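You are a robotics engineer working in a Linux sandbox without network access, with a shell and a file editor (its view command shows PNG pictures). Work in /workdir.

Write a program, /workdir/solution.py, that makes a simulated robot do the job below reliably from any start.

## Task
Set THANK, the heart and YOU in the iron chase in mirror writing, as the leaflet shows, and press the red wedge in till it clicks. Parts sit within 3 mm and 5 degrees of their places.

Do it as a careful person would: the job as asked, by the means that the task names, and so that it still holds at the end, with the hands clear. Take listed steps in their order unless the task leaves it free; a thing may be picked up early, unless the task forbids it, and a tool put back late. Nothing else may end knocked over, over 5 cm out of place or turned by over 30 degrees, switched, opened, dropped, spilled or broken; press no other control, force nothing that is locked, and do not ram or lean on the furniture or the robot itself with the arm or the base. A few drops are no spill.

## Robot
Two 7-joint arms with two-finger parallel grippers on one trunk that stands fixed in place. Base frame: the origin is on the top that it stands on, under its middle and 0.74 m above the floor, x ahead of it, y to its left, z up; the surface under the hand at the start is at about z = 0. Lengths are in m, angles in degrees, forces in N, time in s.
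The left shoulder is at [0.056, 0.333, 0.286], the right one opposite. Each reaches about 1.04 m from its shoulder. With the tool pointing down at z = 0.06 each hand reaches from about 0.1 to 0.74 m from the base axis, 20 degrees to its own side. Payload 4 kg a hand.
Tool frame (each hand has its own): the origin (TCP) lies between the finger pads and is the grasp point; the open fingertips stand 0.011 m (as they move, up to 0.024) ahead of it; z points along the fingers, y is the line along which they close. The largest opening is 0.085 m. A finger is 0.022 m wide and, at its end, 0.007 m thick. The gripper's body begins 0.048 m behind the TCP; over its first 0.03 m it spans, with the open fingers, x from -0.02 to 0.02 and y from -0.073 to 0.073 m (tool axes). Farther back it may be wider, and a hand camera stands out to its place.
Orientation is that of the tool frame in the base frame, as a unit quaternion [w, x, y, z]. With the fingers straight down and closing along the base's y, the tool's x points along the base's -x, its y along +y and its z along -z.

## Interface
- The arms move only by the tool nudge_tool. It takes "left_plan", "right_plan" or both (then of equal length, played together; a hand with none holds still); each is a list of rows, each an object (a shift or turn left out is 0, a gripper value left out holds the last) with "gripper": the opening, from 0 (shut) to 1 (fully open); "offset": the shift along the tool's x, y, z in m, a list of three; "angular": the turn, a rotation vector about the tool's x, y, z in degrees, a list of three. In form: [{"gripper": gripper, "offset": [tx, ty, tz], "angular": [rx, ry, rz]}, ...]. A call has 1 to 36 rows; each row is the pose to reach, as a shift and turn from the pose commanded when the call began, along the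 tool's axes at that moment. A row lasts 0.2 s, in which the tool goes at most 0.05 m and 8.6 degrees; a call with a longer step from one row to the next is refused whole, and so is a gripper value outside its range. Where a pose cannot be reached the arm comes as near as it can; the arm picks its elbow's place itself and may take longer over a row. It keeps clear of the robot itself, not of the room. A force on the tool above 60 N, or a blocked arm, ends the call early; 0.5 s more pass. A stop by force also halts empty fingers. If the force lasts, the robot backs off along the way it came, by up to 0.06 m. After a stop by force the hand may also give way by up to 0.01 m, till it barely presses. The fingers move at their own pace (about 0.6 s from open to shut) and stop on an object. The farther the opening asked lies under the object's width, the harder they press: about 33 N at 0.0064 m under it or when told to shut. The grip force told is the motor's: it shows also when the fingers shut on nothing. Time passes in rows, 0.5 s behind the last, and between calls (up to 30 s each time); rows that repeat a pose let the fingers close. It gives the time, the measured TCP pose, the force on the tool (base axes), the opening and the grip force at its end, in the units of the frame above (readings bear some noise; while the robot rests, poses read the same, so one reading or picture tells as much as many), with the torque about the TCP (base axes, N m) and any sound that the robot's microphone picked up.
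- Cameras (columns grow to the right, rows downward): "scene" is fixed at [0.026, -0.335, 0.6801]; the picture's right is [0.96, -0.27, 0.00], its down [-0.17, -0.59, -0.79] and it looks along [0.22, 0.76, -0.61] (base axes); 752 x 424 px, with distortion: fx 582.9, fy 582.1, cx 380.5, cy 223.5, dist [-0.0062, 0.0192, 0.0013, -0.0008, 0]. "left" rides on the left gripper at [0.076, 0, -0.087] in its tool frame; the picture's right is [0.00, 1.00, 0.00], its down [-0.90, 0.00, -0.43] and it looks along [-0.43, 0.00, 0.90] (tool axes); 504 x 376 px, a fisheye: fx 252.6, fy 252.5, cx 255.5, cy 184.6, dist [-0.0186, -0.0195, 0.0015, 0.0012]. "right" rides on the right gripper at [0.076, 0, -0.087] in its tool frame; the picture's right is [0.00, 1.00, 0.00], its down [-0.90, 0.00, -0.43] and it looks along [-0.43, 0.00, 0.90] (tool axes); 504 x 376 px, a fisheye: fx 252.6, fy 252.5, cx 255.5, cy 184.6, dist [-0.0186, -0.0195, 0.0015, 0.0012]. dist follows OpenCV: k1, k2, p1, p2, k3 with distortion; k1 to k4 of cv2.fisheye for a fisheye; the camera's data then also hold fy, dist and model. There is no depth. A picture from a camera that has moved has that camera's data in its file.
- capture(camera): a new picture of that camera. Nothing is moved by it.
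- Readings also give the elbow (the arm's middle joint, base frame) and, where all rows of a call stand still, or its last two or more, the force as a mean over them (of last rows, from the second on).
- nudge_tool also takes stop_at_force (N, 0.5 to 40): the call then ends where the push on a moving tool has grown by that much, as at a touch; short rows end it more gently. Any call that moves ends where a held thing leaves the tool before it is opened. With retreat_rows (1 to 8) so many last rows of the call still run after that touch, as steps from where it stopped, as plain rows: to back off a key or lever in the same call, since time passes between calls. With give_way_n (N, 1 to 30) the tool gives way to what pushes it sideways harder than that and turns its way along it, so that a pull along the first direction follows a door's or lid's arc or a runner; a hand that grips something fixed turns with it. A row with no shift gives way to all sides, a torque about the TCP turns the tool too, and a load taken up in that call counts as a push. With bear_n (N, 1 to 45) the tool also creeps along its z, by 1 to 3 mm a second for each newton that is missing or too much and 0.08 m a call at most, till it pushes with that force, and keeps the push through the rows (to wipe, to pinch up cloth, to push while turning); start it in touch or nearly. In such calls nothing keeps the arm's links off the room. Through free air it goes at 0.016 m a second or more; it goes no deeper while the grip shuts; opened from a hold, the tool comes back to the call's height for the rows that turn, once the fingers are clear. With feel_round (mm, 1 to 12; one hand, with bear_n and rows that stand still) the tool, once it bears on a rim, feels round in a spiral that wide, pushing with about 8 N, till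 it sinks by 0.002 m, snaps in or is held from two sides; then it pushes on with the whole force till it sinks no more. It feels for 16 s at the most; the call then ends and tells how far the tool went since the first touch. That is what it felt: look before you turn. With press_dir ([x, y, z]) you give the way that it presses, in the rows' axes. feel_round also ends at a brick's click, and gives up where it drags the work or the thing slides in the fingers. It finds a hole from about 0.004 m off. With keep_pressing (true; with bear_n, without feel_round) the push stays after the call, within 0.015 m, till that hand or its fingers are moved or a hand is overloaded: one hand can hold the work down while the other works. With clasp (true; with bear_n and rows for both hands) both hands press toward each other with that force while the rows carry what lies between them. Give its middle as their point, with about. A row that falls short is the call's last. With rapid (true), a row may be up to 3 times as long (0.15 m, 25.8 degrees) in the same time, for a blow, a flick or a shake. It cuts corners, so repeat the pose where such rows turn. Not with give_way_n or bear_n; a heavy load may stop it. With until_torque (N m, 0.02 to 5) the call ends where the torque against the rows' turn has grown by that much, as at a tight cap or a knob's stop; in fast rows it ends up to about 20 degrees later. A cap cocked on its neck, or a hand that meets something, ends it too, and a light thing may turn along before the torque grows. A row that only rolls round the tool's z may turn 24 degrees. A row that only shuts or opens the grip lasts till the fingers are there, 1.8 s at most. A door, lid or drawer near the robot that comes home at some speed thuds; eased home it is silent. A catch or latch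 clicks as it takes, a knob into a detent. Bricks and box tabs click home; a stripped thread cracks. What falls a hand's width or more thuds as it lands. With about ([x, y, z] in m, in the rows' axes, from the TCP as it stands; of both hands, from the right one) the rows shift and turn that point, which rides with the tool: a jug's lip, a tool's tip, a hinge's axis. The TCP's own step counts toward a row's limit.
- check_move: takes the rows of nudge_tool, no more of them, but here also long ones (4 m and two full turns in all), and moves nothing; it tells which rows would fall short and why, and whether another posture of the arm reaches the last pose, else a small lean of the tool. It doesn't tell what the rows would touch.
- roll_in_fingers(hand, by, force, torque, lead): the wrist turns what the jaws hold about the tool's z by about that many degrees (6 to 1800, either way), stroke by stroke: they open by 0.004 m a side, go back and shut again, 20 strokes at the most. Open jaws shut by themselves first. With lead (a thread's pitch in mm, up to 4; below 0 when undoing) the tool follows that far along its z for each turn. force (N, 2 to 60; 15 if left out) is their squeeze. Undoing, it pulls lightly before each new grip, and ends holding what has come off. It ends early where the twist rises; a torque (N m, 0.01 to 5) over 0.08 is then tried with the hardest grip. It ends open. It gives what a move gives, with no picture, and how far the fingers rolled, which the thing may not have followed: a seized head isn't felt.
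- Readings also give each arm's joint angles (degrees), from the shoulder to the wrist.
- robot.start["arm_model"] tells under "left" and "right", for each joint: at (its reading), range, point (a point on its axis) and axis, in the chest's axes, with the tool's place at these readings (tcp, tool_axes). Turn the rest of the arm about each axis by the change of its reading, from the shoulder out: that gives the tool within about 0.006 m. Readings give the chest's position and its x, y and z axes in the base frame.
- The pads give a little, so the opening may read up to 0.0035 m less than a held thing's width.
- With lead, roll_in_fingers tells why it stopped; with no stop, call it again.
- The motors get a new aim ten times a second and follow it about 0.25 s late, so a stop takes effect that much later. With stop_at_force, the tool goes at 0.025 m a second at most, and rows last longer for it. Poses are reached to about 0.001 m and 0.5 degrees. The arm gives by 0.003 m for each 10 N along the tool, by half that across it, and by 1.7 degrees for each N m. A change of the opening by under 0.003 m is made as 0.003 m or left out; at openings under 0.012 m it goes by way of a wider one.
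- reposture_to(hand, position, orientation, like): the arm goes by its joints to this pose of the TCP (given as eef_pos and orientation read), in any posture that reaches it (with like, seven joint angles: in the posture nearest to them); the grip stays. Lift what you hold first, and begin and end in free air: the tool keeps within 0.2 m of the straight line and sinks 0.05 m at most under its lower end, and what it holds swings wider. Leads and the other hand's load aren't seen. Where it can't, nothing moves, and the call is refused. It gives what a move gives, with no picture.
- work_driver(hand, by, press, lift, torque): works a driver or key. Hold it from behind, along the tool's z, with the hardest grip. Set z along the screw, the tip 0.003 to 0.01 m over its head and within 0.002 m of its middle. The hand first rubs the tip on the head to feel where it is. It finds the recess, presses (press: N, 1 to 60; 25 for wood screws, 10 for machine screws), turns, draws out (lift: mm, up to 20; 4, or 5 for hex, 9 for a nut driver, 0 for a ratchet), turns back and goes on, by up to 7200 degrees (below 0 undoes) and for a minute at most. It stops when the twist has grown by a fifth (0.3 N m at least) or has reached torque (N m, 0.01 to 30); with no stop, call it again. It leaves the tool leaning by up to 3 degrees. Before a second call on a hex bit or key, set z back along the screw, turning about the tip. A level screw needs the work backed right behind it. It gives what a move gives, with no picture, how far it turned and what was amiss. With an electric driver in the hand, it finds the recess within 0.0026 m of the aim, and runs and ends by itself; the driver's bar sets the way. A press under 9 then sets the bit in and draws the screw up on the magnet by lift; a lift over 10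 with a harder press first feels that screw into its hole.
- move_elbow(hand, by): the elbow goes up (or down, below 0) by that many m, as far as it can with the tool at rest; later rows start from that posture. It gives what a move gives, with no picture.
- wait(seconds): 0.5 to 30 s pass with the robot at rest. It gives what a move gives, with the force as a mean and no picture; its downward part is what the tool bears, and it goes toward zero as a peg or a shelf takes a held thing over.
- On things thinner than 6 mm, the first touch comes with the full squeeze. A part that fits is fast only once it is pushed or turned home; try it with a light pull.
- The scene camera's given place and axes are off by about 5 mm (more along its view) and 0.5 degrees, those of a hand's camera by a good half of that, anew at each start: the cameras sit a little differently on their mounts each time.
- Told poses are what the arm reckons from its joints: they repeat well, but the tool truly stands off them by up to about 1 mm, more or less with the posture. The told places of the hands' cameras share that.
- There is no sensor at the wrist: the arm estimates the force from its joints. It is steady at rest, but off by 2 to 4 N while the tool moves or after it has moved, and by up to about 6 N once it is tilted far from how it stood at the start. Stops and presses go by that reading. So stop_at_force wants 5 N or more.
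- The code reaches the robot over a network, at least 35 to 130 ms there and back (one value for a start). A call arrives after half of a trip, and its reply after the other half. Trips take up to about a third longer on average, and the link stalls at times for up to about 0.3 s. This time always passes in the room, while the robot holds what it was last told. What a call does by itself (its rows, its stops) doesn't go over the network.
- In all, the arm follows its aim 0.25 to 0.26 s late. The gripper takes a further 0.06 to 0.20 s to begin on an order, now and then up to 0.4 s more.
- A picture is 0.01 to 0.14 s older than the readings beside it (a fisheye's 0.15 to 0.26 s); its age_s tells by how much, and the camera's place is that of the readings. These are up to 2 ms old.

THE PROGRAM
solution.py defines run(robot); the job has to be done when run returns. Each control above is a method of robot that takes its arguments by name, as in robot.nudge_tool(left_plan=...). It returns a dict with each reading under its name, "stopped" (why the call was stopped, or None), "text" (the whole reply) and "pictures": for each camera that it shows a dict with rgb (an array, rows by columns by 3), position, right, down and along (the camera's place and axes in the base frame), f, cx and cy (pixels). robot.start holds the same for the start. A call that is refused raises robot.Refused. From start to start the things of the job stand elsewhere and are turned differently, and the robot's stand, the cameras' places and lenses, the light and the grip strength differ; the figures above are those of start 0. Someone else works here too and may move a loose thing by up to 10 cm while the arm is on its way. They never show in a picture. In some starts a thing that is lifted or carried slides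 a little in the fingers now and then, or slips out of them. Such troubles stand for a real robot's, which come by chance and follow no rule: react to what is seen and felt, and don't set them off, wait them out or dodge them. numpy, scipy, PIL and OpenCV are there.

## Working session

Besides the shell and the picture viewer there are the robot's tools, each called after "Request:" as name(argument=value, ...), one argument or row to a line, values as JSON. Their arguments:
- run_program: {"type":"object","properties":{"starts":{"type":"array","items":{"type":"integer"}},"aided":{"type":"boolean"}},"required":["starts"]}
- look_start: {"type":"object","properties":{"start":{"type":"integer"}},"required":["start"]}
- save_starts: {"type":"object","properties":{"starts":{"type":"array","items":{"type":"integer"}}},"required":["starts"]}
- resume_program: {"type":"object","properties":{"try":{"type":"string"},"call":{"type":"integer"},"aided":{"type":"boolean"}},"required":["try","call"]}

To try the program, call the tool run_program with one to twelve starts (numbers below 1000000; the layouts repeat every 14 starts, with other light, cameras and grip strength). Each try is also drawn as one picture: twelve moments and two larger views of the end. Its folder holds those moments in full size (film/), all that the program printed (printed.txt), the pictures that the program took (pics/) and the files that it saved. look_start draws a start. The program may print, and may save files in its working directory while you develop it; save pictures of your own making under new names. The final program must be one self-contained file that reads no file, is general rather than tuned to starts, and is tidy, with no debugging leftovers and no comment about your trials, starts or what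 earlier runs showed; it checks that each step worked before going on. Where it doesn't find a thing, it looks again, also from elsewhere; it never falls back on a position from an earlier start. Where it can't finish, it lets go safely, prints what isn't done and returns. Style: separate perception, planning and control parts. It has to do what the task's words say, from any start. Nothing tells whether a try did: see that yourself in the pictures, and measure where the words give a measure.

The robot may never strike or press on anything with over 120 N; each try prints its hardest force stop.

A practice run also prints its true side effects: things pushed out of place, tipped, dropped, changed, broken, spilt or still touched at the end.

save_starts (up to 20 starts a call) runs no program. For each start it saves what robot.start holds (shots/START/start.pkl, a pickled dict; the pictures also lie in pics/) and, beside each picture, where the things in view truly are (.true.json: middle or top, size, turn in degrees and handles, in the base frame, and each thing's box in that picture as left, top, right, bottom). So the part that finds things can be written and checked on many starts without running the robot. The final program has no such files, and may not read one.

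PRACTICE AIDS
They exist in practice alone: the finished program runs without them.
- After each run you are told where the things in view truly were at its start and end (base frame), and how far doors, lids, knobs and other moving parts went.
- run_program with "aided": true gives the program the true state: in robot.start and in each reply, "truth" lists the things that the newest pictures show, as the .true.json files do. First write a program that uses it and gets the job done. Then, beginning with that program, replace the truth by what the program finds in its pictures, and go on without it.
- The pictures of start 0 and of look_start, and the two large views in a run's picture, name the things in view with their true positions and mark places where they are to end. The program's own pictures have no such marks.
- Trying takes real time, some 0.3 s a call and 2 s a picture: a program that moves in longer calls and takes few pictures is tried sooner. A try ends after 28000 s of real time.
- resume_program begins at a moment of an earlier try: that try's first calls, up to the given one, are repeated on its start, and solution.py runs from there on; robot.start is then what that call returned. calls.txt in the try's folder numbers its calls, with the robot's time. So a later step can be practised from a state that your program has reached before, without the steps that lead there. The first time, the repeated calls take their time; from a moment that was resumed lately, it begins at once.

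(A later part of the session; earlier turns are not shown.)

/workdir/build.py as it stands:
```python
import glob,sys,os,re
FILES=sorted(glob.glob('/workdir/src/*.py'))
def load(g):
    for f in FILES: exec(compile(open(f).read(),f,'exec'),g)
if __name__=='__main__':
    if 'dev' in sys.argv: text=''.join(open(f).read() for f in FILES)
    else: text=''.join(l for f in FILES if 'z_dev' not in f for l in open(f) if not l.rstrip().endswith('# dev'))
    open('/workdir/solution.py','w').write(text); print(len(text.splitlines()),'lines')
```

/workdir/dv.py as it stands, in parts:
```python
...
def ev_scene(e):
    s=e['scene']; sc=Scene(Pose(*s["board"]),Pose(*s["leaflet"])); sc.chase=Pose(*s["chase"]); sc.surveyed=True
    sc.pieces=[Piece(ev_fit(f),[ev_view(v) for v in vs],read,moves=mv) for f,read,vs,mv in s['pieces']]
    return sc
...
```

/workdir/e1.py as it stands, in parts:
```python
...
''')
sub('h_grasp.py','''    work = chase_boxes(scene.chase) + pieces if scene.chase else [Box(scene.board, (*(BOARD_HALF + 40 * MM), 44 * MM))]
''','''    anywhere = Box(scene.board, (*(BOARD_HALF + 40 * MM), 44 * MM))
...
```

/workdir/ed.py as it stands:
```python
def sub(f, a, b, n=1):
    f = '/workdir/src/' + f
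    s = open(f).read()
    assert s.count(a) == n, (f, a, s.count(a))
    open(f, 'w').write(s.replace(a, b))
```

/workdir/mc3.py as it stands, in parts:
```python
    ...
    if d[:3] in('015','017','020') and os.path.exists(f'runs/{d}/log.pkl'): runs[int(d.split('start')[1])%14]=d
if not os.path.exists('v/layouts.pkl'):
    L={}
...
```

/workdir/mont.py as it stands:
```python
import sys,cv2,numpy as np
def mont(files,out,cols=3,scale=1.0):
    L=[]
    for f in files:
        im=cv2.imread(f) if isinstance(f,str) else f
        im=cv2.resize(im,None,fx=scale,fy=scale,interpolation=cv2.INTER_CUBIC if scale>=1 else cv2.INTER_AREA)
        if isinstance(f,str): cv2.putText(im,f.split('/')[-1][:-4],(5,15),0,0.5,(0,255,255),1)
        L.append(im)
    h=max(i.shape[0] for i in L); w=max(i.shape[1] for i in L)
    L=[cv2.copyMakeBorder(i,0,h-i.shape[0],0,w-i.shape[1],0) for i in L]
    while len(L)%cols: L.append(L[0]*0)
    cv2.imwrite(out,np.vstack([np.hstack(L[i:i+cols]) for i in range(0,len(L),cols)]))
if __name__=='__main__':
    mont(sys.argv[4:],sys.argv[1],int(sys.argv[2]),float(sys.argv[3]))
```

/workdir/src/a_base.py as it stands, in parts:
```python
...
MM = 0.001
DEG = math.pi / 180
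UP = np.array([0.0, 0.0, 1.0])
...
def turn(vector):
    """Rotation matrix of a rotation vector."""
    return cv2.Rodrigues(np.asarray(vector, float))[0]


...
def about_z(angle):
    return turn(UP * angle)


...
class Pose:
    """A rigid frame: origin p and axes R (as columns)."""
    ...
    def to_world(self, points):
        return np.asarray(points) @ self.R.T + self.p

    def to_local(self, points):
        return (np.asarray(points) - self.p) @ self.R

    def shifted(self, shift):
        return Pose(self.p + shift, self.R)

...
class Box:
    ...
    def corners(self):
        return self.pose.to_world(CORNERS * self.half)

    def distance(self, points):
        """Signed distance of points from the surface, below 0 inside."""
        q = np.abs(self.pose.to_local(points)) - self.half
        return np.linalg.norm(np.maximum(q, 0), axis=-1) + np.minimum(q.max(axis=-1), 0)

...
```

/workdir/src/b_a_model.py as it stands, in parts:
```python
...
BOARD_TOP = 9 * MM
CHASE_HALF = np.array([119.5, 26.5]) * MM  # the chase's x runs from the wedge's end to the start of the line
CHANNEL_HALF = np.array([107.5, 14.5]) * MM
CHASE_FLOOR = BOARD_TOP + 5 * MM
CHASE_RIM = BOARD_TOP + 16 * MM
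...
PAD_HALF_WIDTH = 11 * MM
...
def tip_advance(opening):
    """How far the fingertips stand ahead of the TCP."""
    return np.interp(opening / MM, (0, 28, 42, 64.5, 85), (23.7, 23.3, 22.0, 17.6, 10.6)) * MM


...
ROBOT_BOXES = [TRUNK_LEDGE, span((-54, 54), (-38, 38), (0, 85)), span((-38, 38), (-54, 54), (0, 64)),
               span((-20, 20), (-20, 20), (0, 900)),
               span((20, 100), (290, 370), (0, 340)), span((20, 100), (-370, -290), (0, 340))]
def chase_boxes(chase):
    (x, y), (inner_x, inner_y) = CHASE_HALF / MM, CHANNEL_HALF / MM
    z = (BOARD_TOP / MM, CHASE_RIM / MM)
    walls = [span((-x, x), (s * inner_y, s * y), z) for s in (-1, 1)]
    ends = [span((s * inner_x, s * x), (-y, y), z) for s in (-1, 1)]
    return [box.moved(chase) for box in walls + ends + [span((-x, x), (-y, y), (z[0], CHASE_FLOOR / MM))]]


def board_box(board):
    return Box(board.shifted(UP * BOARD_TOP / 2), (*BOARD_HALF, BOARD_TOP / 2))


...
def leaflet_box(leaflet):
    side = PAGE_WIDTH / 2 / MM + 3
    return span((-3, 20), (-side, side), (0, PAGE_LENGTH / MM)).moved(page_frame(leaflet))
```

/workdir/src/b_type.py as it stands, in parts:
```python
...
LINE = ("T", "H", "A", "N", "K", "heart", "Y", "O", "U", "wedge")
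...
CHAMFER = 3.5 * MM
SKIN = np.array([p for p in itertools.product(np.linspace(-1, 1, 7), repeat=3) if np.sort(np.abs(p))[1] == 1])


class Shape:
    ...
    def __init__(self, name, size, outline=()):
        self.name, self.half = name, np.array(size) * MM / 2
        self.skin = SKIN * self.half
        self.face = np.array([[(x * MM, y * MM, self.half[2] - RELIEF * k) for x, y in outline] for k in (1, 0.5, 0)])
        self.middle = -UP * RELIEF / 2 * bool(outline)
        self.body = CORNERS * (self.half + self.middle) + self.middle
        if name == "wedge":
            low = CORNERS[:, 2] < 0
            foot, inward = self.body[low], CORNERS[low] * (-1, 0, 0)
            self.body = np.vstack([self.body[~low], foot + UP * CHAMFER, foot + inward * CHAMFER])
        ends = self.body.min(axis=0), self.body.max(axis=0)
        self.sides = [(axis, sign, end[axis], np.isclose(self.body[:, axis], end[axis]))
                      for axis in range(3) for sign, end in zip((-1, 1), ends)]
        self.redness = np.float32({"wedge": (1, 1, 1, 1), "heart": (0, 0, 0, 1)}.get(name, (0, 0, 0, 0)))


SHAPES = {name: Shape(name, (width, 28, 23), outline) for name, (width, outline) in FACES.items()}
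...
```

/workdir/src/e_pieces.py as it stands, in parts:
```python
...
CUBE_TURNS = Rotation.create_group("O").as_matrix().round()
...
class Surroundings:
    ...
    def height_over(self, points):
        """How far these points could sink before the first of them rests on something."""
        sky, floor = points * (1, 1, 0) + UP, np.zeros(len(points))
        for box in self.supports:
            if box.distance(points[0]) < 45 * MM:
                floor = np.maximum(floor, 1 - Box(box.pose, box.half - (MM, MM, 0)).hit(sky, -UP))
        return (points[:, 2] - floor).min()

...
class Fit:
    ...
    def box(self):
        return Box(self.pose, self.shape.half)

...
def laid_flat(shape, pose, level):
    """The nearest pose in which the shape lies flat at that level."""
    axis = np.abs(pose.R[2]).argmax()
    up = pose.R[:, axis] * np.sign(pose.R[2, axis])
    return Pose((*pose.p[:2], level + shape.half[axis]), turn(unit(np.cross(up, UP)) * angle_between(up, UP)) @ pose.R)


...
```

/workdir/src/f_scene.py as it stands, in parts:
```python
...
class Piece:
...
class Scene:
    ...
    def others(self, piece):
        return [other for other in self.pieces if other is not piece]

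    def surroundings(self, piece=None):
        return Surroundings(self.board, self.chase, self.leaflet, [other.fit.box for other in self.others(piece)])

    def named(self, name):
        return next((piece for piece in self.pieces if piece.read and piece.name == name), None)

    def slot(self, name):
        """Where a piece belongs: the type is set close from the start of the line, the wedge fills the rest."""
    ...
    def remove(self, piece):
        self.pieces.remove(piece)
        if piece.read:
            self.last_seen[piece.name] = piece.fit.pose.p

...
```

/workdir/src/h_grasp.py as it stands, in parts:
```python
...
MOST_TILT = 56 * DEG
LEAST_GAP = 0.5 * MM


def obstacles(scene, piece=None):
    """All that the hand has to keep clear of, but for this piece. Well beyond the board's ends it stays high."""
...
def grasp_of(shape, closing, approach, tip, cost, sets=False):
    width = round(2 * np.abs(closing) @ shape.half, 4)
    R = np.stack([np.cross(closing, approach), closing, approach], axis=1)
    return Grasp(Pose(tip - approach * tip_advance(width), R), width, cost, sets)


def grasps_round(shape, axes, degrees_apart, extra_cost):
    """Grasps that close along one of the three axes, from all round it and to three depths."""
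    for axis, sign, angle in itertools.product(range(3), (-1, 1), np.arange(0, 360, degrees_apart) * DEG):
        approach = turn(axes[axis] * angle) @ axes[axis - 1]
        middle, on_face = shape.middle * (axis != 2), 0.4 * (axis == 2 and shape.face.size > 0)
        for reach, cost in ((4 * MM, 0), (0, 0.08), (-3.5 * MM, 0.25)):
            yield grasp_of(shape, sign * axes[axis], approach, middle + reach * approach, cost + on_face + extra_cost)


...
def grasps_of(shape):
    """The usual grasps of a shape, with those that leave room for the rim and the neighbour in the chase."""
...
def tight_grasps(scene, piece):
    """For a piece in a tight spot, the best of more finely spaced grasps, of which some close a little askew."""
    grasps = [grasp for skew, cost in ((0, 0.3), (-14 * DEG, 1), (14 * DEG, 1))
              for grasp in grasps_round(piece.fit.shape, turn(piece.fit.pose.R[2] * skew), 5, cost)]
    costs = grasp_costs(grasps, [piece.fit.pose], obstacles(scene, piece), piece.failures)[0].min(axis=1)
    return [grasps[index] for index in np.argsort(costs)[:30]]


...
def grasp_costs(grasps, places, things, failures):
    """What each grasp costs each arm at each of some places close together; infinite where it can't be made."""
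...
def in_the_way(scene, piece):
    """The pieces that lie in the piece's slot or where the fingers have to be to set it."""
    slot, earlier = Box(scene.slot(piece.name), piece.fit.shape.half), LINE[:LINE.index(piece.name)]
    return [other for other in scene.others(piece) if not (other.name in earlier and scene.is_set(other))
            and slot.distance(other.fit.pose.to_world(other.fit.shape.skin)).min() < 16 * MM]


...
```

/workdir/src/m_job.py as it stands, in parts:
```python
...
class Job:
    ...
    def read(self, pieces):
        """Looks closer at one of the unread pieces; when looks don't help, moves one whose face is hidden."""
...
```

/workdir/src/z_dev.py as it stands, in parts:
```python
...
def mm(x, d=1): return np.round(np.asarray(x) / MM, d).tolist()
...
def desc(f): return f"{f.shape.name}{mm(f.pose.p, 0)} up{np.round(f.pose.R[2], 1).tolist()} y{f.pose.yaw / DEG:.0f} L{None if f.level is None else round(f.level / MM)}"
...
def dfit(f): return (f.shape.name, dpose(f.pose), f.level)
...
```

```bash
cd /workdir && export OMP_NUM_THREADS=1 OPENBLAS_NUM_THREADS=1 && cat > mc4.py <<'EOF'
# feasibility of picking after a drop near / in / on the chase
from dv import *
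import collections
rng=np.random.default_rng(int(sys.argv[1]))
L=pickle.load(open('v/layouts.pkl','rb'))
KINDS=sys.argv[3].split(',') if len(sys.argv)>3 else ['wall','channel','rim','lean','spare','edge']
def scene_for():
    while True:
        k=rng.choice(list(L)); sc=ev_scene(dict(scene=L[k])); pc=sc.pieces[rng.integers(len(sc.pieces))]
        if pc.name in LINE: break
    i=LINE.index(pc.name)
    sc.pieces=[p for p in sc.pieces if p is pc or p.name in 'SE']+[Piece(Fit(SHAPES[m],sc.slot(m),level=CHASE_FLOOR),[],True) for m in LINE[:i]]
    for p in sc.pieces: p.read=True
    return k,sc,pc
def dense(sh): return np.array([p for p in itertools.product(np.linspace(-1,1,15),repeat=3) if np.sort(np.abs(p))[1]==1])*sh.half
def sample(kind):
    while True:
        k,sc,pc=scene_for(); sh=pc.fit.shape; sk=dense(sh)
        solids=chase_boxes(sc.chase)+[leaflet_box(sc.leaflet)]+ROBOT_BOXES+[o.fit.box for o in sc.others(pc)]+[board_box(sc.board)]
        for _ in range(300):
            R=about_z(rng.uniform(0,7))@CUBE_TURNS[rng.integers(24)]
            p=sc.chase.to_world((rng.uniform(-0.15,0.15),rng.uniform(-0.055,0.055),0))
            level={'wall':BOARD_TOP,'channel':CHASE_FLOOR,'rim':CHASE_RIM,'lean':None,'spare':BOARD_TOP,'edge':0}[kind]
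            if kind=='channel':
                R=sc.chase.R@about_z(rng.normal(0,0.15))@CUBE_TURNS[rng.integers(24)]; p=sc.chase.to_world((rng.uniform(-0.1,0.1),rng.uniform(-0.005,0.005),0))
            if kind=='rim': p=sc.chase.to_world((rng.uniform(-0.118,0.118),rng.uniform(-0.025,0.025),0))
            if kind=='spare':
                sp=[o for o in sc.pieces if o.spare]; p=sp[rng.integers(len(sp))].fit.pose.p+np.r_[rng.uniform(-0.04,0.04,2),0]
            if kind=='edge': p=sc.board.to_world((rng.uniform(-0.33,0.33),rng.uniform(-0.145,0.145),0))
            if kind=='lean':
                R=turn(sc.chase.R[:,0]*rng.choice([-1,1])*rng.uniform(20,45)*DEG)@sc.chase.R@about_z(rng.normal(0,0.2))@CUBE_TURNS[rng.integers(24)]
                p=sc.chase.to_world((rng.uniform(-0.11,0.11),rng.uniform(-0.04,0.04),0.1)); pose=Pose(p,R)
                pose=pose.shifted(-UP*sc.surroundings(pc).height_over(pose.to_world(sh.skin)*(1,1,1)-UP*0.05)-UP*0.05)
                low=pose.to_world(sk)[:,2].min()
                if not any(abs(low-l)<1.5*MM for l in (BOARD_TOP,CHASE_FLOOR)): continue
            else: pose=laid_flat(sh,Pose(p,R),level)
            w=pose.to_world(sk)+UP*0.3*MM*(1+4*(kind=='lean')); gaps=[b.distance(w).min() for b in solids]
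            if min(gaps)<0 or any(Box(pose,sh.half).distance(b.corners()).min()<-0.5*MM for b in solids): continue
            if kind=='wall' and min(gaps[:4])>5*MM: continue
            if kind=='lean' and min(gaps[:4])>2.5*MM: continue
            if kind=='spare' and min(o.fit.box.distance(w).min() for o in sp)>5*MM: continue
            if kind=='edge' and gaps[-1]>5*MM: continue
            pc.fit=Fit(sh,pose,level=level); return k,sc,pc
if __name__=='__main__':
    n=collections.Counter(); bad=collections.Counter(); t0=time.time(); B=[]; tt=0
    while time.time()-t0<float(sys.argv[2]):
        for kind in KINDS:
            k,sc,pc=sample(kind); n[kind]+=1; f=pc.fit
            if np.isfinite(grasp_costs(grasps_of(f.shape),[f.pose],obstacles(sc,pc),[])).any(): continue
            t=time.time(); g=tight_grasps(sc,pc); tt=max(tt,time.time()-t)
            if g and np.isfinite(grasp_costs(g,[f.pose],obstacles(sc,pc),[])).any(): continue
            bad[kind]+=1; B.append((kind,k,dfit(f)))
            if bad[kind]<7: print(kind,k,desc(f),mm(sc.chase.to_local(f.pose.p),0),(sc.chase.R.T@f.pose.R).round(1).tolist(),flush=True)
    print({k:(bad[k],n[k]) for k in n},tt); pickle.dump(B,open(f'v/bad{sys.argv[1]}.pkl','wb'))
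EOF
(python3 mc4.py 1 150 > v/o1.txt &  python3 mc4.py 2 150 > v/o2.txt; wait); cat v/o1.txt; tail -1 v/o2.txt
```

```text
wall 10 Y[211.0, 301.0, 20.0] up[1.0, 0.0, 0.0] y0 L9 [-1.0, -44.0, 20.0] [[0.0, -0.8, -0.6], [0.0, 0.6, -0.8], [1.0, 0.0, 0.0]]
edge 1 Y[416.0, -38.0, 12.0] up[0.0, 0.0, 1.0] y41 L0 [238.0, 159.0, 12.0] [[-0.7, -0.8, 0.0], [0.8, -0.7, 0.0], [0.0, 0.0, 1.0]]
spare 4 Y[234.0, 552.0, 23.0] up[0.0, 1.0, 0.0] y-51 L9 [-252.0, -22.0, 23.0] [[0.8, 0.0, 0.6], [0.6, 0.0, -0.8], [0.0, 1.0, 0.0]]
lean 8 U[256.0, 282.0, 31.0] up[-0.8, 0.6, -0.1] y180 LNone [-82.0, 0.0, 31.0] [[0.0, -0.1, -1.0], [-0.6, -0.8, 0.1], [-0.8, 0.6, -0.1]]
spare 7 T[187.0, 410.0, 20.0] up[0.0, 0.0, 1.0] y160 L9 [-210.0, -68.0, 20.0] [[-0.4, 0.9, 0.0], [-0.9, -0.4, 0.0], [0.0, 0.0, 1.0]]
spare 13 K[239.0, 568.0, 23.0] up[0.0, 1.0, 0.0] y-158 L9 [-269.0, -18.0, 23.0] [[0.4, 0.0, -0.9], [-0.9, 0.0, -0.4], [0.0, 1.0, 0.0]]
edge 6 T[134.0, 367.0, 10.0] up[1.0, 0.0, 0.0] y0 L0 [-67.0, -122.0, 10.0] [[0.0, -0.7, -0.8], [0.0, 0.8, -0.7], [1.0, 0.0, 0.0]]
spare 2 T[235.0, 555.0, 23.0] up[0.0, 1.0, 0.0] y-60 L9 [-255.0, -20.0, 23.0] [[0.9, 0.0, 0.5], [0.5, 0.0, -0.9], [0.0, 1.0, 0.0]]
spare 7 U[169.0, 374.0, 20.0] up[0.0, 0.0, 1.0] y-111 L9 [-174.0, -86.0, 20.0] [[0.9, 0.4, 0.0], [-0.4, 0.9, 0.0], [0.0, 0.0, 1.0]]
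lean 8 O[259.0, 259.0, 33.0] up[-0.0, 0.8, 0.6] y92 LNone [-59.0, 2.0, 33.0] [[-1.0, 0.0, -0.0], [-0.0, -0.6, 0.8], [-0.0, 0.8, 0.6]]
edge 5 wedge[136.0, 322.0, 10.0] up[0.0, 0.0, -1.0] y124 L0 [-22.0, -120.0, 10.0] [[-0.8, -0.6, 0.0], [-0.6, 0.8, 0.0], [0.0, 0.0, -1.0]]
spare 10 N[285.0, 554.0, 23.0] up[0.0, 1.0, 0.0] y133 L9 [-253.0, 30.0, 23.0] [[-0.7, 0.0, -0.7], [-0.7, 0.0, 0.7], [0.0, 1.0, 0.0]]
lean 5 K[262.0, 302.0, 31.0] up[-0.6, 0.0, -0.8] y-4 LNone [-2.0, 6.0, 31.0] [[0.1, 1.0, 0.0], [0.8, -0.1, -0.6], [-0.6, 0.0, -0.8]]
wall 3 Y[212.0, 294.0, 20.0] up[-1.0, 0.0, 0.0] y0 L9 [6.0, -44.0, 20.0] [[0.0, -0.8, 0.6], [0.0, 0.6, 0.8], [-1.0, 0.0, 0.0]]
edge 7 T[136.0, 394.0, 10.0] up[1.0, 0.0, 0.0] y0 L0 [-195.0, -119.0, 10.0] [[0.0, 0.9, 0.5], [0.0, -0.5, 0.9], [1.0, 0.0, 0.0]]
lean 11 Y[259.0, 345.0, 33.0] up[-0.6, 0.8, -0.0] y-174 LNone [-45.0, 3.0, 33.0] [[0.1, 0.0, -1.0], [-0.8, -0.6, -0.1], [-0.6, 0.8, -0.0]]
wall 2 N[215.0, 400.0, 20.0] up[1.0, 0.0, 0.0] y0 L9 [-100.0, -41.0, 20.0] [[0.0, -1.0, -0.0], [0.0, 0.0, -1.0], [1.0, 0.0, 0.0]]
lean 1 N[256.0, 182.0, 32.0] up[0.7, 0.7, 0.0] y-180 LNone [18.0, 0.0, 32.0] [[-0.0, 0.1, -1.0], [-0.7, 0.7, 0.1], [0.7, 0.7, 0.0]]
lean 13 U[257.0, 388.0, 29.0] up[-0.9, -0.1, 0.4] y0 LNone [-89.0, 0.0, 29.0] [[-0.0, -1.0, -0.1], [0.4, -0.1, 0.9], [-0.9, -0.1, 0.4]]
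edge 6 T[137.0, 352.0, 10.0] up[-1.0, 0.0, 0.0] y0 L0 [-53.0, -120.0, 10.0] [[0.0, 0.6, -0.8], [0.0, -0.8, -0.6], [-1.0, 0.0, 0.0]]
edge 5 N[415.0, 531.0, 14.0] up[0.0, -1.0, 0.0] y-42 L0 [-231.0, 159.0, 14.0] [[0.7, 0.0, -0.7], [0.7, 0.0, 0.7], [0.0, -1.0, 0.0]]
channel 8 U[257.0, 281.0, 28.0] up[0.0, -1.0, 0.0] y4 L14 [-81.0, 1.0, 28.0] [[-0.1, 0.0, -1.0], [1.0, 0.0, -0.1], [0.0, -1.0, 0.0]]
wall 13 wedge[219.0, 279.0, 19.0] up[0.0, 0.0, -1.0] y-11 L9 [20.0, -38.0, 19.0] [[0.2, 1.0, 0.0], [1.0, -0.2, 0.0], [0.0, 0.0, -1.0]]
wall 4 wedge[218.0, 283.0, 18.0] up[1.0, 0.0, 0.0] y0 L9 [18.0, -38.0, 18.0] [[0.0, 1.0, 0.0], [0.0, -0.0, 1.0], [1.0, 0.0, 0.0]]
wall 4 O[212.0, 363.0, 20.0] up[0.0, 0.0, 1.0] y-142 L9 [-62.0, -44.0, 20.0] [[0.6, 0.8, 0.0], [-0.8, 0.6, 0.0], [0.0, 0.0, 1.0]]
channel 7 wedge[258.0, 298.0, 28.0] up[0.0, -1.0, 0.0] y92 L14 [-98.0, 3.0, 28.0] [[-1.0, 0.0, 0.0], [-0.0, 0.0, -1.0], [0.0, -1.0, 0.0]]
{'wall': (9, 541), 'channel': (2, 541), 'rim': (0, 541), 'lean': (21, 541), 'spare': (14, 541), 'edge': (11, 541)} 0.35387396812438965
{'wall': (14, 578), 'channel': (1, 578), 'rim': (0, 578), 'lean': (21, 578), 'spare': (11, 578), 'edge': (7, 578)} 0.28577518463134766
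```

```bash
cd /workdir && export OMP_NUM_THREADS=1 OPENBLAS_NUM_THREADS=1 && cp -r src src_024 && python3 - <<'EOF'
from ed import sub
sub('h_grasp.py','''def grasps_round(shape, axes, degrees_apart, extra_cost):
    """Grasps that close along one of the three axes, from all round it and to three depths."""
    for axis, sign, angle in itertools.product(range(3), (-1, 1), np.arange(0, 360, degrees_apart) * DEG):
        approach = turn(axes[axis] * angle) @ axes[axis - 1]
        middle, on_face = shape.middle * (axis != 2), 0.4 * (axis == 2 and shape.face.size > 0)
        for reach, cost in ((4 * MM, 0), (0, 0.08), (-3.5 * MM, 0.25)):
            yield grasp_of(shape, sign * axes[axis], approach, middle + reach * approach, cost + on_face + extra_cost)
''','''def grasps_round(shape, axes, degrees_apart, extra_cost):
    """Grasps that close along one of the three axes, from all round it and to three depths."""
    for axis, sign, angle in itertools.product(range(3), (-1, 1), np.arange(0, 360, degrees_apart) * DEG):
        approach = turn(axes[axis] * angle) @ axes[axis - 1]
        middle, on_face = shape.middle * (axis != 2), 0.4 * (axis == 2 and shape.face.size > 0)
        for reach, cost in ((4 * MM, 0), (0, 0.08), (-3.5 * MM, 0.25)):
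            yield grasp_of(shape, sign * axes[axis], approach, middle + reach * approach, cost + on_face + extra_cost)
''')
sub('h_grasp.py','''    """For a piece in a tight spot, the best of more finely spaced grasps, of which some close a little askew."""
    grasps = [grasp for skew, cost in ((0, 0.3), (-14 * DEG, 1), (14 * DEG, 1))
              for grasp in grasps_round(piece.fit.shape, turn(piece.fit.pose.R[2] * skew), 5, cost)]
''','''    """For a piece in a tight spot, the best of more finely spaced grasps. Some of them close a little askew, and
    some take it with one side of the pads only."""
    up = piece.fit.pose.R[2]
    centred = [grasp for skew, cost in ((0, 0.3), (-14 * DEG, 1), (14 * DEG, 1))
               for grasp in grasps_round(piece.fit.shape, turn(up * skew), 5, cost)
               if -up @ grasp.tool.R[:, 2] > math.cos(MOST_TILT)]
    grasps = [replace(grasp, tool=grasp.tool * Pose((aside, 0, 0)), cost=grasp.cost + 60 * abs(aside))
              for grasp in centred for aside in np.arange(-3, 4) * 4.5 * MM]
''')
EOF
(python3 mc4.py 1 150 > v/o1.txt &  python3 mc4.py 2 150 > v/o2.txt; wait); cat v/o1.txt; cat v/o2.txt
```

```text
lean 8 U[256.0, 282.0, 31.0] up[-0.8, 0.6, -0.1] y180 LNone [-82.0, 0.0, 31.0] [[0.0, -0.1, -1.0], [-0.6, -0.8, 0.1], [-0.8, 0.6, -0.1]]
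lean 8 O[259.0, 259.0, 33.0] up[-0.0, 0.8, 0.6] y92 LNone [-59.0, 2.0, 33.0] [[-1.0, 0.0, -0.0], [-0.0, -0.6, 0.8], [-0.0, 0.8, 0.6]]
lean 13 U[257.0, 388.0, 29.0] up[-0.9, -0.1, 0.4] y0 LNone [-89.0, 0.0, 29.0] [[-0.0, -1.0, -0.1], [0.4, -0.1, 0.9], [-0.9, -0.1, 0.4]]
lean 4 K[251.0, 304.0, 31.0] up[-0.9, -0.5, -0.1] y-180 LNone [-4.0, -5.0, 31.0] [[-0.0, -0.3, 1.0], [-0.5, 0.8, 0.2], [-0.9, -0.5, -0.1]]
lean 3 U[255.0, 390.0, 32.0] up[-0.6, 0.2, 0.8] y27 LNone [-90.0, -2.0, 32.0] [[-0.4, -0.9, -0.0], [0.7, -0.3, 0.6], [-0.6, 0.2, 0.8]]
lean 5 A[262.0, 249.0, 31.0] up[0.7, 0.1, 0.7] y180 LNone [51.0, 6.0, 31.0] [[0.0, 1.0, -0.1], [-0.7, 0.1, 0.7], [0.7, 0.1, 0.7]]
{'wall': (0, 223), 'channel': (0, 223), 'rim': (0, 223), 'lean': (6, 223), 'spare': (0, 223), 'edge': (0, 223)} 1.2035014629364014
lean 7 Y[252.0, 252.0, 31.0] up[0.8, -0.1, -0.6] y0 LNone [-52.0, -3.0, 31.0] [[-0.0, 1.0, -0.1], [0.6, 0.1, 0.8], [0.8, -0.1, -0.6]]
lean 8 U[261.0, 291.0, 31.0] up[0.7, 0.1, -0.7] y180 LNone [-91.0, 5.0, 31.0] [[0.0, -1.0, -0.2], [-0.7, 0.2, -0.7], [0.7, 0.1, -0.7]]
lean 1 H[259.0, 126.0, 32.0] up[0.9, 0.5, 0.0] y0 LNone [73.0, 3.0, 32.0] [[0.0, -0.1, 1.0], [0.5, -0.9, -0.1], [0.9, 0.5, 0.0]]
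lean 3 A[256.0, 256.0, 30.0] up[0.5, 0.0, -0.9] y4 LNone [44.0, -1.0, 30.0] [[-0.1, 1.0, -0.0], [0.9, 0.1, 0.5], [0.5, 0.0, -0.9]]
lean 10 N[260.0, 275.0, 32.0] up[0.8, 0.6, 0.0] y-180 LNone [26.0, 5.0, 32.0] [[-0.0, 0.1, -1.0], [-0.6, 0.8, 0.1], [0.8, 0.6, 0.0]]
{'wall': (0, 221), 'channel': (0, 221), 'rim': (0, 221), 'lean': (5, 221), 'spare': (0, 221), 'edge': (0, 221)} 1.1518452167510986
```

```bash
cd /workdir && export OMP_NUM_THREADS=1 OPENBLAS_NUM_THREADS=1 && cat > mc5.py <<'EOF'
# a piece tipped in the channel next to the last set letter
from mc4 import *
def ok(sc,pc):
    f=pc.fit
    if np.isfinite(grasp_costs(grasps_of(f.shape),[f.pose],obstacles(sc,pc),[])).any(): return True
    g=tight_grasps(sc,pc)
    return bool(g) and np.isfinite(grasp_costs(g,[f.pose],obstacles(sc,pc),[])).any()
def tipped():
    while True:
        k,sc,pc=scene_for(); sh=pc.fit.shape; sk=dense(sh)
        solids=chase_boxes(sc.chase)+[o.fit.box for o in sc.others(pc)]
        for _ in range(300):
            T=np.eye(3) if rng.random()<0.5 else CUBE_TURNS[rng.integers(24)]
            R=turn(sc.chase.R[:,0]*rng.choice([-1,1])*rng.uniform(10,45)*DEG)@sc.chase.R@about_z(rng.normal(0,0.08))@T
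            p=sc.slot(pc.name).to_world((rng.uniform(-0.012,0.002),rng.uniform(-0.02,0.02),0))*(1,1,0)+UP*0.05; pose=Pose(p,R)
            w=pose.to_world(sk); loc=sc.chase.to_local(w)
            floor=np.where((np.abs(loc[:,:2])<CHANNEL_HALF).all(axis=1),CHASE_FLOOR,np.where((np.abs(loc[:,:2])<CHASE_HALF).all(axis=1),CHASE_RIM,BOARD_TOP))
            pose=pose.shifted(-UP*(w[:,2]-floor).min()); w=pose.to_world(sk)
            gaps=[b.distance(w).min() for b in solids]
            if min(gaps)<-0.2*MM or sum(g<1.0*MM for g in (gaps[0],gaps[1],gaps[4]))<2: continue
            pc.fit=Fit(sh,pose); return k,sc,pc
if __name__=='__main__':
    n=collections.Counter(); t0=time.time()
    while time.time()-t0<float(sys.argv[2]):
        k,sc,pc=tipped(); n['all']+=1; f=pc.fit
        if ok(sc,pc): continue
        n['no grasp']+=1; i=LINE.index(pc.name); nb=sc.named(LINE[i-1]) if i else None
        a=nb is not None and ok(sc,nb); way=nb is not None and pc in in_the_way(sc,nb)
        if nb: sc.pieces.remove(nb)
        b=ok(sc,pc); n['freed']+=bool(a and b and way)
        print(k,desc(f),mm(sc.chase.to_local(f.pose.p),0),round(f.lean/DEG),'nb',a,'then',b,way,flush=True)
    print(n)
EOF
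(python3 mc5.py 1 150 > v/o1.txt &  python3 mc5.py 2 150 > v/o2.txt; wait); tail -40 v/o1.txt; tail -1 v/o2.txt
```

```text
10 O[258.0, 360.0, 33.0] up[-0.1, -0.7, 0.7] y-87 LNone [-60.0, 2.0, 33.0] 44 nb False then True True
5 Y[251.0, 342.0, 33.0] up[-0.6, -0.8, -0.1] y170 LNone [-42.0, -5.0, 33.0] 35 nb True then True True
3 N[255.0, 270.0, 32.0] up[0.0, 0.4, 0.9] y-85 LNone [30.0, -1.0, 32.0] 26 nb False then True True
0 U[255.0, 378.0, 32.0] up[0.0, 0.7, 0.8] y-89 LNone [-78.0, -1.0, 32.0] 41 nb False then True True
6 H[255.0, 234.0, 33.0] up[-0.1, 0.6, 0.8] y-97 LNone [66.0, -1.0, 33.0] 39 nb True then True True
0 K[254.0, 300.0, 31.0] up[0.8, -0.6, 0.0] y-180 LNone [0.0, -2.0, 31.0] 37 nb True then True True
11 U[261.0, 383.0, 32.0] up[0.0, 0.6, 0.8] y-87 LNone [-84.0, 4.0, 32.0] 34 nb False then True True
2 N[254.0, 275.0, 30.0] up[0.9, 0.4, -0.0] y180 LNone [25.0, -1.0, 30.0] 25 nb True then True True
5 H[252.0, 230.0, 29.0] up[-0.9, 0.0, 0.4] y-0 LNone [71.0, -3.0, 29.0] 24 nb True then True True
0 Y[255.0, 337.0, 31.0] up[-0.0, 0.5, 0.9] y-90 LNone [-37.0, -1.0, 31.0] 30 nb True then True True
6 H[256.0, 229.0, 32.0] up[0.1, -0.6, 0.8] y87 LNone [71.0, -1.0, 32.0] 40 nb True then True True
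7 heart[261.0, 214.0, 32.0] up[-0.0, 0.8, -0.6] y90 LNone [-14.0, 6.0, 32.0] 35 nb False then True True
0 H[252.0, 225.0, 32.0] up[0.1, -0.6, 0.8] y-94 LNone [75.0, -4.0, 32.0] 39 nb True then True True
11 O[257.0, 359.0, 32.0] up[-0.5, 0.9, -0.0] y3 LNone [-60.0, 1.0, 32.0] 30 nb False then True True
2 U[251.0, 379.0, 32.0] up[-0.0, -0.5, 0.9] y-85 LNone [-79.0, -4.0, 32.0] 29 nb False then True True
6 A[258.0, 247.0, 33.0] up[-0.1, -0.7, 0.7] y-86 LNone [53.0, 2.0, 33.0] 43 nb True then True True
0 Y[258.0, 341.0, 31.0] up[-0.9, 0.5, 0.0] y0 LNone [-41.0, 2.0, 31.0] 31 nb True then True True
4 K[253.0, 297.0, 33.0] up[-0.0, -0.7, 0.7] y88 LNone [3.0, -3.0, 33.0] 44 nb True then True True
1 U[257.0, 282.0, 31.0] up[0.0, -0.5, 0.9] y-91 LNone [-82.0, 1.0, 31.0] 30 nb True then True True
4 O[259.0, 365.0, 32.0] up[-0.0, 0.6, 0.8] y-92 LNone [-64.0, 3.0, 32.0] 34 nb True then True True
8 heart[257.0, 216.0, 31.0] up[-0.0, 0.4, 0.9] y-95 LNone [-16.0, 1.0, 31.0] 25 nb True then True True
1 K[262.0, 191.0, 32.0] up[-0.6, -0.8, 0.0] y4 LNone [9.0, 6.0, 32.0] 40 nb False then True True
8 Y[255.0, 249.0, 33.0] up[0.5, 0.9, 0.0] y-176 LNone [-49.0, -1.0, 33.0] 30 nb True then True True
8 N[255.0, 176.0, 30.0] up[0.6, -0.0, 0.8] y-179 LNone [24.0, -1.0, 30.0] 35 nb True then True True
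3 heart[255.0, 318.0, 31.0] up[0.0, -0.5, 0.9] y-91 LNone [-18.0, -1.0, 31.0] 32 nb False then True True
5 N[256.0, 273.0, 33.0] up[-0.0, -0.7, 0.7] y-87 LNone [27.0, 0.0, 33.0] 45 nb True then True True
8 A[261.0, 152.0, 32.0] up[-0.0, 0.8, -0.5] y90 LNone [49.0, 4.0, 32.0] 32 nb True then True True
1 O[258.0, 270.0, 31.0] up[-0.1, 0.5, 0.9] y-97 LNone [-70.0, 2.0, 31.0] 27 nb True then True True
8 U[257.0, 286.0, 29.0] up[0.6, -0.0, 0.8] y1 LNone [-86.0, 1.0, 29.0] 39 nb True then True True
0 O[250.0, 366.0, 30.0] up[-0.7, 0.0, -0.7] y-180 LNone [-66.0, -6.0, 30.0] 45 nb True then True True
3 N[250.0, 271.0, 34.0] up[-0.1, -0.6, 0.8] y-84 LNone [29.0, -7.0, 34.0] 39 nb False then True True
11 A[255.0, 252.0, 33.0] up[-0.1, 0.7, 0.7] y-94 LNone [47.0, -2.0, 33.0] 42 nb True then True True
8 O[260.0, 265.0, 32.0] up[-0.0, 0.6, 0.8] y-92 LNone [-65.0, 4.0, 32.0] 37 nb True then True True
3 U[259.0, 379.0, 32.0] up[0.0, 0.5, 0.9] y-90 LNone [-79.0, 2.0, 32.0] 27 nb False then True True
8 N[260.0, 176.0, 30.0] up[0.8, 0.0, -0.5] y-0 LNone [24.0, 4.0, 30.0] 33 nb True then True True
13 N[258.0, 274.0, 32.0] up[-0.6, -0.8, -0.0] y176 LNone [25.0, 1.0, 32.0] 40 nb True then True True
0 wedge[251.0, 397.0, 31.0] up[-0.0, -0.7, 0.8] y-89 LNone [-97.0, -5.0, 31.0] 41 nb False then True True
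4 K[250.0, 294.0, 33.0] up[0.1, 0.6, 0.8] y97 LNone [6.0, -7.0, 33.0] 36 nb False then True True
13 heart[258.0, 317.0, 31.0] up[0.0, -0.4, 0.9] y-91 LNone [-18.0, 1.0, 31.0] 24 nb True then True True
Counter({'all': 146, 'no grasp': 75, 'freed': 50})
Counter({'all': 120, 'no grasp': 80, 'freed': 56})
```

```bash
cd /workdir && export OMP_NUM_THREADS=1 OPENBLAS_NUM_THREADS=1 && grep -n "" src/h_grasp.py | sed -n 44,125p; grep -n "self.body\|self.skin" src/*.py
```

```text
44:                return unit(way)
45:    return None
46:
47:
48:@dataclass(eq=False)
49:class Grasp:
50:    tool: Pose  # in the piece's frame
51:    width: float
52:    cost: float
53:    sets: bool  # whether the piece can be set in the chase with it
54:
55:
56:def grasp_of(shape, closing, approach, tip, cost, sets=False):
57:    width = round(2 * np.abs(closing) @ shape.half, 4)
58:    R = np.stack([np.cross(closing, approach), closing, approach], axis=1)
59:    return Grasp(Pose(tip - approach * tip_advance(width), R), width, cost, sets)
60:
61:
62:def grasps_round(shape, axes, degrees_apart, extra_cost):
63:    """Grasps that close along one of the three axes, from all round it and to three depths."""
64:    for axis, sign, angle in itertools.product(range(3), (-1, 1), np.arange(0, 360, degrees_apart) * DEG):
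65:        approach = turn(axes[axis] * angle) @ axes[axis - 1]
66:        middle, on_face = shape.middle * (axis != 2), 0.4 * (axis == 2 and shape.face.size > 0)
67:        for reach, cost in ((4 * MM, 0), (0, 0.08), (-3.5 * MM, 0.25)):
68:            yield grasp_of(shape, sign * axes[axis], approach, middle + reach * approach, cost + on_face + extra_cost)
69:
70:
71:@lru_cache(maxsize=None)
72:def grasps_of(shape):
73:    """The usual grasps of a shape, with those that leave room for the rim and the neighbour in the chase."""
74:    grasps, shoulder = list(grasps_round(shape, np.eye(3), 15, 0)), shape.half[2] + 2 * shape.middle[2]
75:    for sign, tilt, neighbour in itertools.product((-1, 1), np.arange(-18, 25, 6) * DEG, (-1, 1)):
76:        slope = np.array([math.cos(tilt), 0, -math.sin(tilt)]) * PAD_HALF_WIDTH
77:        x = shape.half[0] - 1.2 * MM - slope[0] - max(0, SETTING_DEPTH * math.tan(tilt))
78:        tip = np.array([neighbour * x, 0, shoulder - SETTING_DEPTH + abs(slope[2])])
79:        approach = -np.array([neighbour * math.sin(tilt), 0, math.cos(tilt)])
80:        cost = 0.1 + abs(tilt) * (0.6 if tilt > 0 else 1.5)
81:        grasps.append(grasp_of(shape, np.array([0, sign, 0]), approach, tip, cost, sets=True))
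82:    return grasps
83:
84:
85:def tight_grasps(scene, piece):
86:    """For a piece in a tight spot, the best of more finely spaced grasps. Some of them close a little askew, and
87:    some take it with one side of the pads only."""
88:    up = piece.fit.pose.R[2]
89:    centred = [grasp for skew, cost in ((0, 0.3), (-14 * DEG, 1), (14 * DEG, 1))
90:               for grasp in grasps_round(piece.fit.shape, turn(up * skew), 5, cost)
91:               if -up @ grasp.tool.R[:, 2] > math.cos(MOST_TILT)]
92:    grasps = [replace(grasp, tool=grasp.tool * Pose((aside, 0, 0)), cost=grasp.cost + 60 * abs(aside))
93:              for grasp in centred for aside in np.arange(-3, 4) * 4.5 * MM]
94:    costs = grasp_costs(grasps, [piece.fit.pose], obstacles(scene, piece), piece.failures)[0].min(axis=1)
95:    return [grasps[index] for index in np.argsort(costs)[:30]]
96:
97:
98:def grasping_parts(width):
99:    """The open hand with a margin round its far parts, and the shut pads."""
100:    hand = hand_boxes(width + FINGER_ROOM)
101:    return hand[:6] + [box.grown(3 * MM) for box in hand[6:]] + gripper_boxes(width)[:2]
102:
103:
104:def laden_parts(opening, load):
105:    """The hand and its load, if it has one, as boxes along the tool's axes."""
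106:    return hand_boxes(opening) + ([Box(Pose(load.pose.p), np.abs(load.pose.R) @ load.shape.half)] if load else [])
107:
108:
109:def grasp_costs(grasps, places, things, failures):
110:    """What each grasp costs each arm at each of some places close together; infinite where it can't be made."""
111:    (p, R), (offset, turned) = stacked(places), stacked([grasp.tool for grasp in grasps])
112:    things = [box for box in things if box.distance(p[0]) < 0.21 or box.corners()[:, 2].max() > 60 * MM]
113:    things.append(TRUNK_LEDGE.moved(Pose(-UP * CARRY_HEIGHT)))  # the hand must not come up under it
114:    p, R = p[:, None] + np.einsum("pij,gj->pgi", R, offset), R[:, None] @ turned
115:    tilt, widths = np.arccos(np.clip(-R[..., 2, 2], -1, 1)), np.array([grasp.width for grasp in grasps])
116:    costs = np.full((*tilt.shape, len(SIDES)), np.inf)
117:    for width in np.unique(widths):
118:        which = (tilt < MOST_TILT) & (widths == width)
119:        gap = clearance(p[which], R[which], grasping_parts(width), things)
120:        cost = np.where(gap > LEAST_GAP, 0.5 * ramp(-gap, -5 * MM, 0), np.inf) + 0.4 * ramp(tilt[which], 0.2, 1)
121:        costs[which] = cost[:, None] + np.stack([np.maximum(strain(side, p[which], R[which]), strain(
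122:            side, p[which] + UP * 45 * MM, R[which])) for side in SIDES], axis=1)
123:    for tool in failures:
124:        costs[(np.linalg.norm(p - tool.p, axis=-1) < 8 * MM) & (np.linalg.norm(R - tool.R, axis=(-2, -1)) < 0.25)] += 1
125:    return costs + np.array([grasp.cost for grasp in grasps])[:, None]
src/b_type.py:48:        self.skin = SKIN * self.half
src/b_type.py:51:        self.body = CORNERS * (self.half + self.middle) + self.middle
src/b_type.py:54:            foot, inward = self.body[low], CORNERS[low] * (-1, 0, 0)
src/b_type.py:55:            self.body = np.vstack([self.body[~low], foot + UP * CHAMFER, foot + inward * CHAMFER])
src/b_type.py:56:        ends = self.body.min(axis=0), self.body.max(axis=0)
src/b_type.py:57:        self.sides = [(axis, sign, end[axis], np.isclose(self.body[:, axis], end[axis]))
```

```bash
cd /workdir && export OMP_NUM_THREADS=1 OPENBLAS_NUM_THREADS=1 && python3 - <<'EOF'
s=open('src/h_grasp.py').read()
a=s.index('@dataclass(eq=False)\nclass Grasp'); b=s.index('    for sign, tilt, neighbour in')
s=s[:a]+'''@dataclass(eq=False)
class Grasp:
    tool: Pose  # in the piece's frame
    width: float
    cost: float
    sets: bool  # whether the piece can be set in the chase with it

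    def shifted(self, aside, forward, extra_cost):
        return Grasp(self.tool.shifted(self.tool.R @ (aside, 0, forward)), self.width, self.cost + extra_cost, False)


def grasp_of(shape, closing, approach, tip, cost, sets=False):
    width = round(2 * np.abs(closing) @ shape.half, 4)
    R = np.stack([np.cross(closing, approach), closing, approach], axis=1)
    return Grasp(Pose(tip - approach * tip_advance(width), R), width, cost, sets)


def grasps_round(shape, axes, degrees_apart):
    """Grasps that close along one of the three axes, from all round it, with the fingertips at the piece's middle."""
    for axis, sign, angle in itertools.product(range(3), (-1, 1), np.arange(0, 360, degrees_apart) * DEG):
        approach, on_face = turn(axes[axis] * angle) @ axes[axis - 1], axis == 2 and shape.face.size > 0
        yield grasp_of(shape, sign * axes[axis], approach, shape.middle * (axis != 2), 0.4 * on_face)


@lru_cache(maxsize=None)
def grasps_of(shape):
    """The usual grasps of a shape, with those that leave room for the rim and the neighbour in the chase."""
    grasps = [grasp.shifted(0, forward, cost) for grasp in grasps_round(shape, np.eye(3), 15)
              for forward, cost in ((4 * MM, 0), (0, 0.08), (-3.5 * MM, 0.25))]
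    shoulder = shape.half[2] + 2 * shape.middle[2]
'''+s[b:]
a=s.index('def tight_grasps'); b=s.index('def grasping_parts')
s=s[:a]+'''def off_centre(grasp, shape):
    """The grasp shifted sideways and back in many ways. The less of the piece is left between the pads, the more
    that costs."""
    x, _, z = grasp.tool.to_local(shape.core).T
    for aside, forward in TIGHT_SHIFTS:
        share = np.mean((np.abs(x - aside) < PAD_HALF_WIDTH) & (z < tip_advance(grasp.width) + forward))
        if share:
            yield grasp.shifted(aside, forward, 0.25 - 0.25 * math.log(share) + 10 * abs(aside))


def tight_grasps(scene, piece):
    """For a piece in a tight spot, the best of more finely spaced grasps. Some of them close a little askew, and
    some take it by a corner only."""
    shape, place, things = piece.fit.shape, [piece.fit.pose], obstacles(scene, piece)
    if not piece.misses and grasp_costs(grasps_of(shape), place, things, piece.failures).min() < 0.6:
        return []
    up, best = piece.fit.pose.R[2], []
    for skew, cost in ((0, 0), (-14 * DEG, 0.7), (14 * DEG, 0.7)):
        groups = [list(off_centre(grasp.shifted(0, 0, cost), shape))
                  for grasp in grasps_round(shape, turn(up * skew), 5) if -up @ grasp.tool.R[:, 2] > math.cos(MOST_TILT)]
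        grasps = list(itertools.chain(*groups))
        costs = dict(zip(grasps, grasp_costs(grasps, place, things, piece.failures)[0].min(axis=1)))
        best += [min(((costs[grasp], grasp) for grasp in group), key=lambda pair: pair[0]) for group in groups]
    return [grasp for _, grasp in sorted(best, key=lambda pair: pair[0])[:40]]


'''+s[b:]
s=s.replace('''LEAST_GAP = 0.5 * MM
''','''LEAST_GAP = 0.5 * MM
TIGHT_SHIFTS = np.array(list(itertools.product(np.arange(-3, 4) * 4.5, (4, 0, -3, -5, -7, -9, -11)))) * MM
''')
open('src/h_grasp.py','w').write(s)
from ed import sub
sub('b_type.py','''        if name == "wedge":
''','''        self.core = FILLING * (self.half + self.middle - 3 * MM) + self.middle
        if name == "wedge":
''')
sub('b_type.py','''SKIN = np.array([p for p in itertools.product(np.linspace(-1, 1, 7), repeat=3) if np.sort(np.abs(p))[1] == 1])
''','''FILLING = np.array(list(itertools.product(np.linspace(-1, 1, 7), repeat=3)))
SKIN = FILLING[np.sort(np.abs(FILLING))[:, 1] == 1]
''')
EOF
sed -i 's/^    g=tight_grasps(sc,pc)$/    g=tight_grasps(sc,pc); TT.append(time.time()-t)/; s/^    f=pc.fit$/    f=pc.fit; t=time.time()/; s/^def ok/TT=[]\ndef ok/; s/print(n)$/print(n,np.mean(TT))/' mc5.py
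(python3 mc5.py 1 200 > v/o1.txt &  python3 mc5.py 2 200 > v/o2.txt; wait); tail -40 v/o1.txt; tail -20 v/o2.txt
```

```text
3 U[257.0, 383.0, 29.0] up[-0.9, 0.0, 0.5] y180 LNone [-83.0, 0.0, 29.0] 27 nb True then True True
Counter({'all': 170, 'no grasp': 1, 'freed': 1}) 1.632011559049962
Counter({'all': 135}) 1.678296070513518
```

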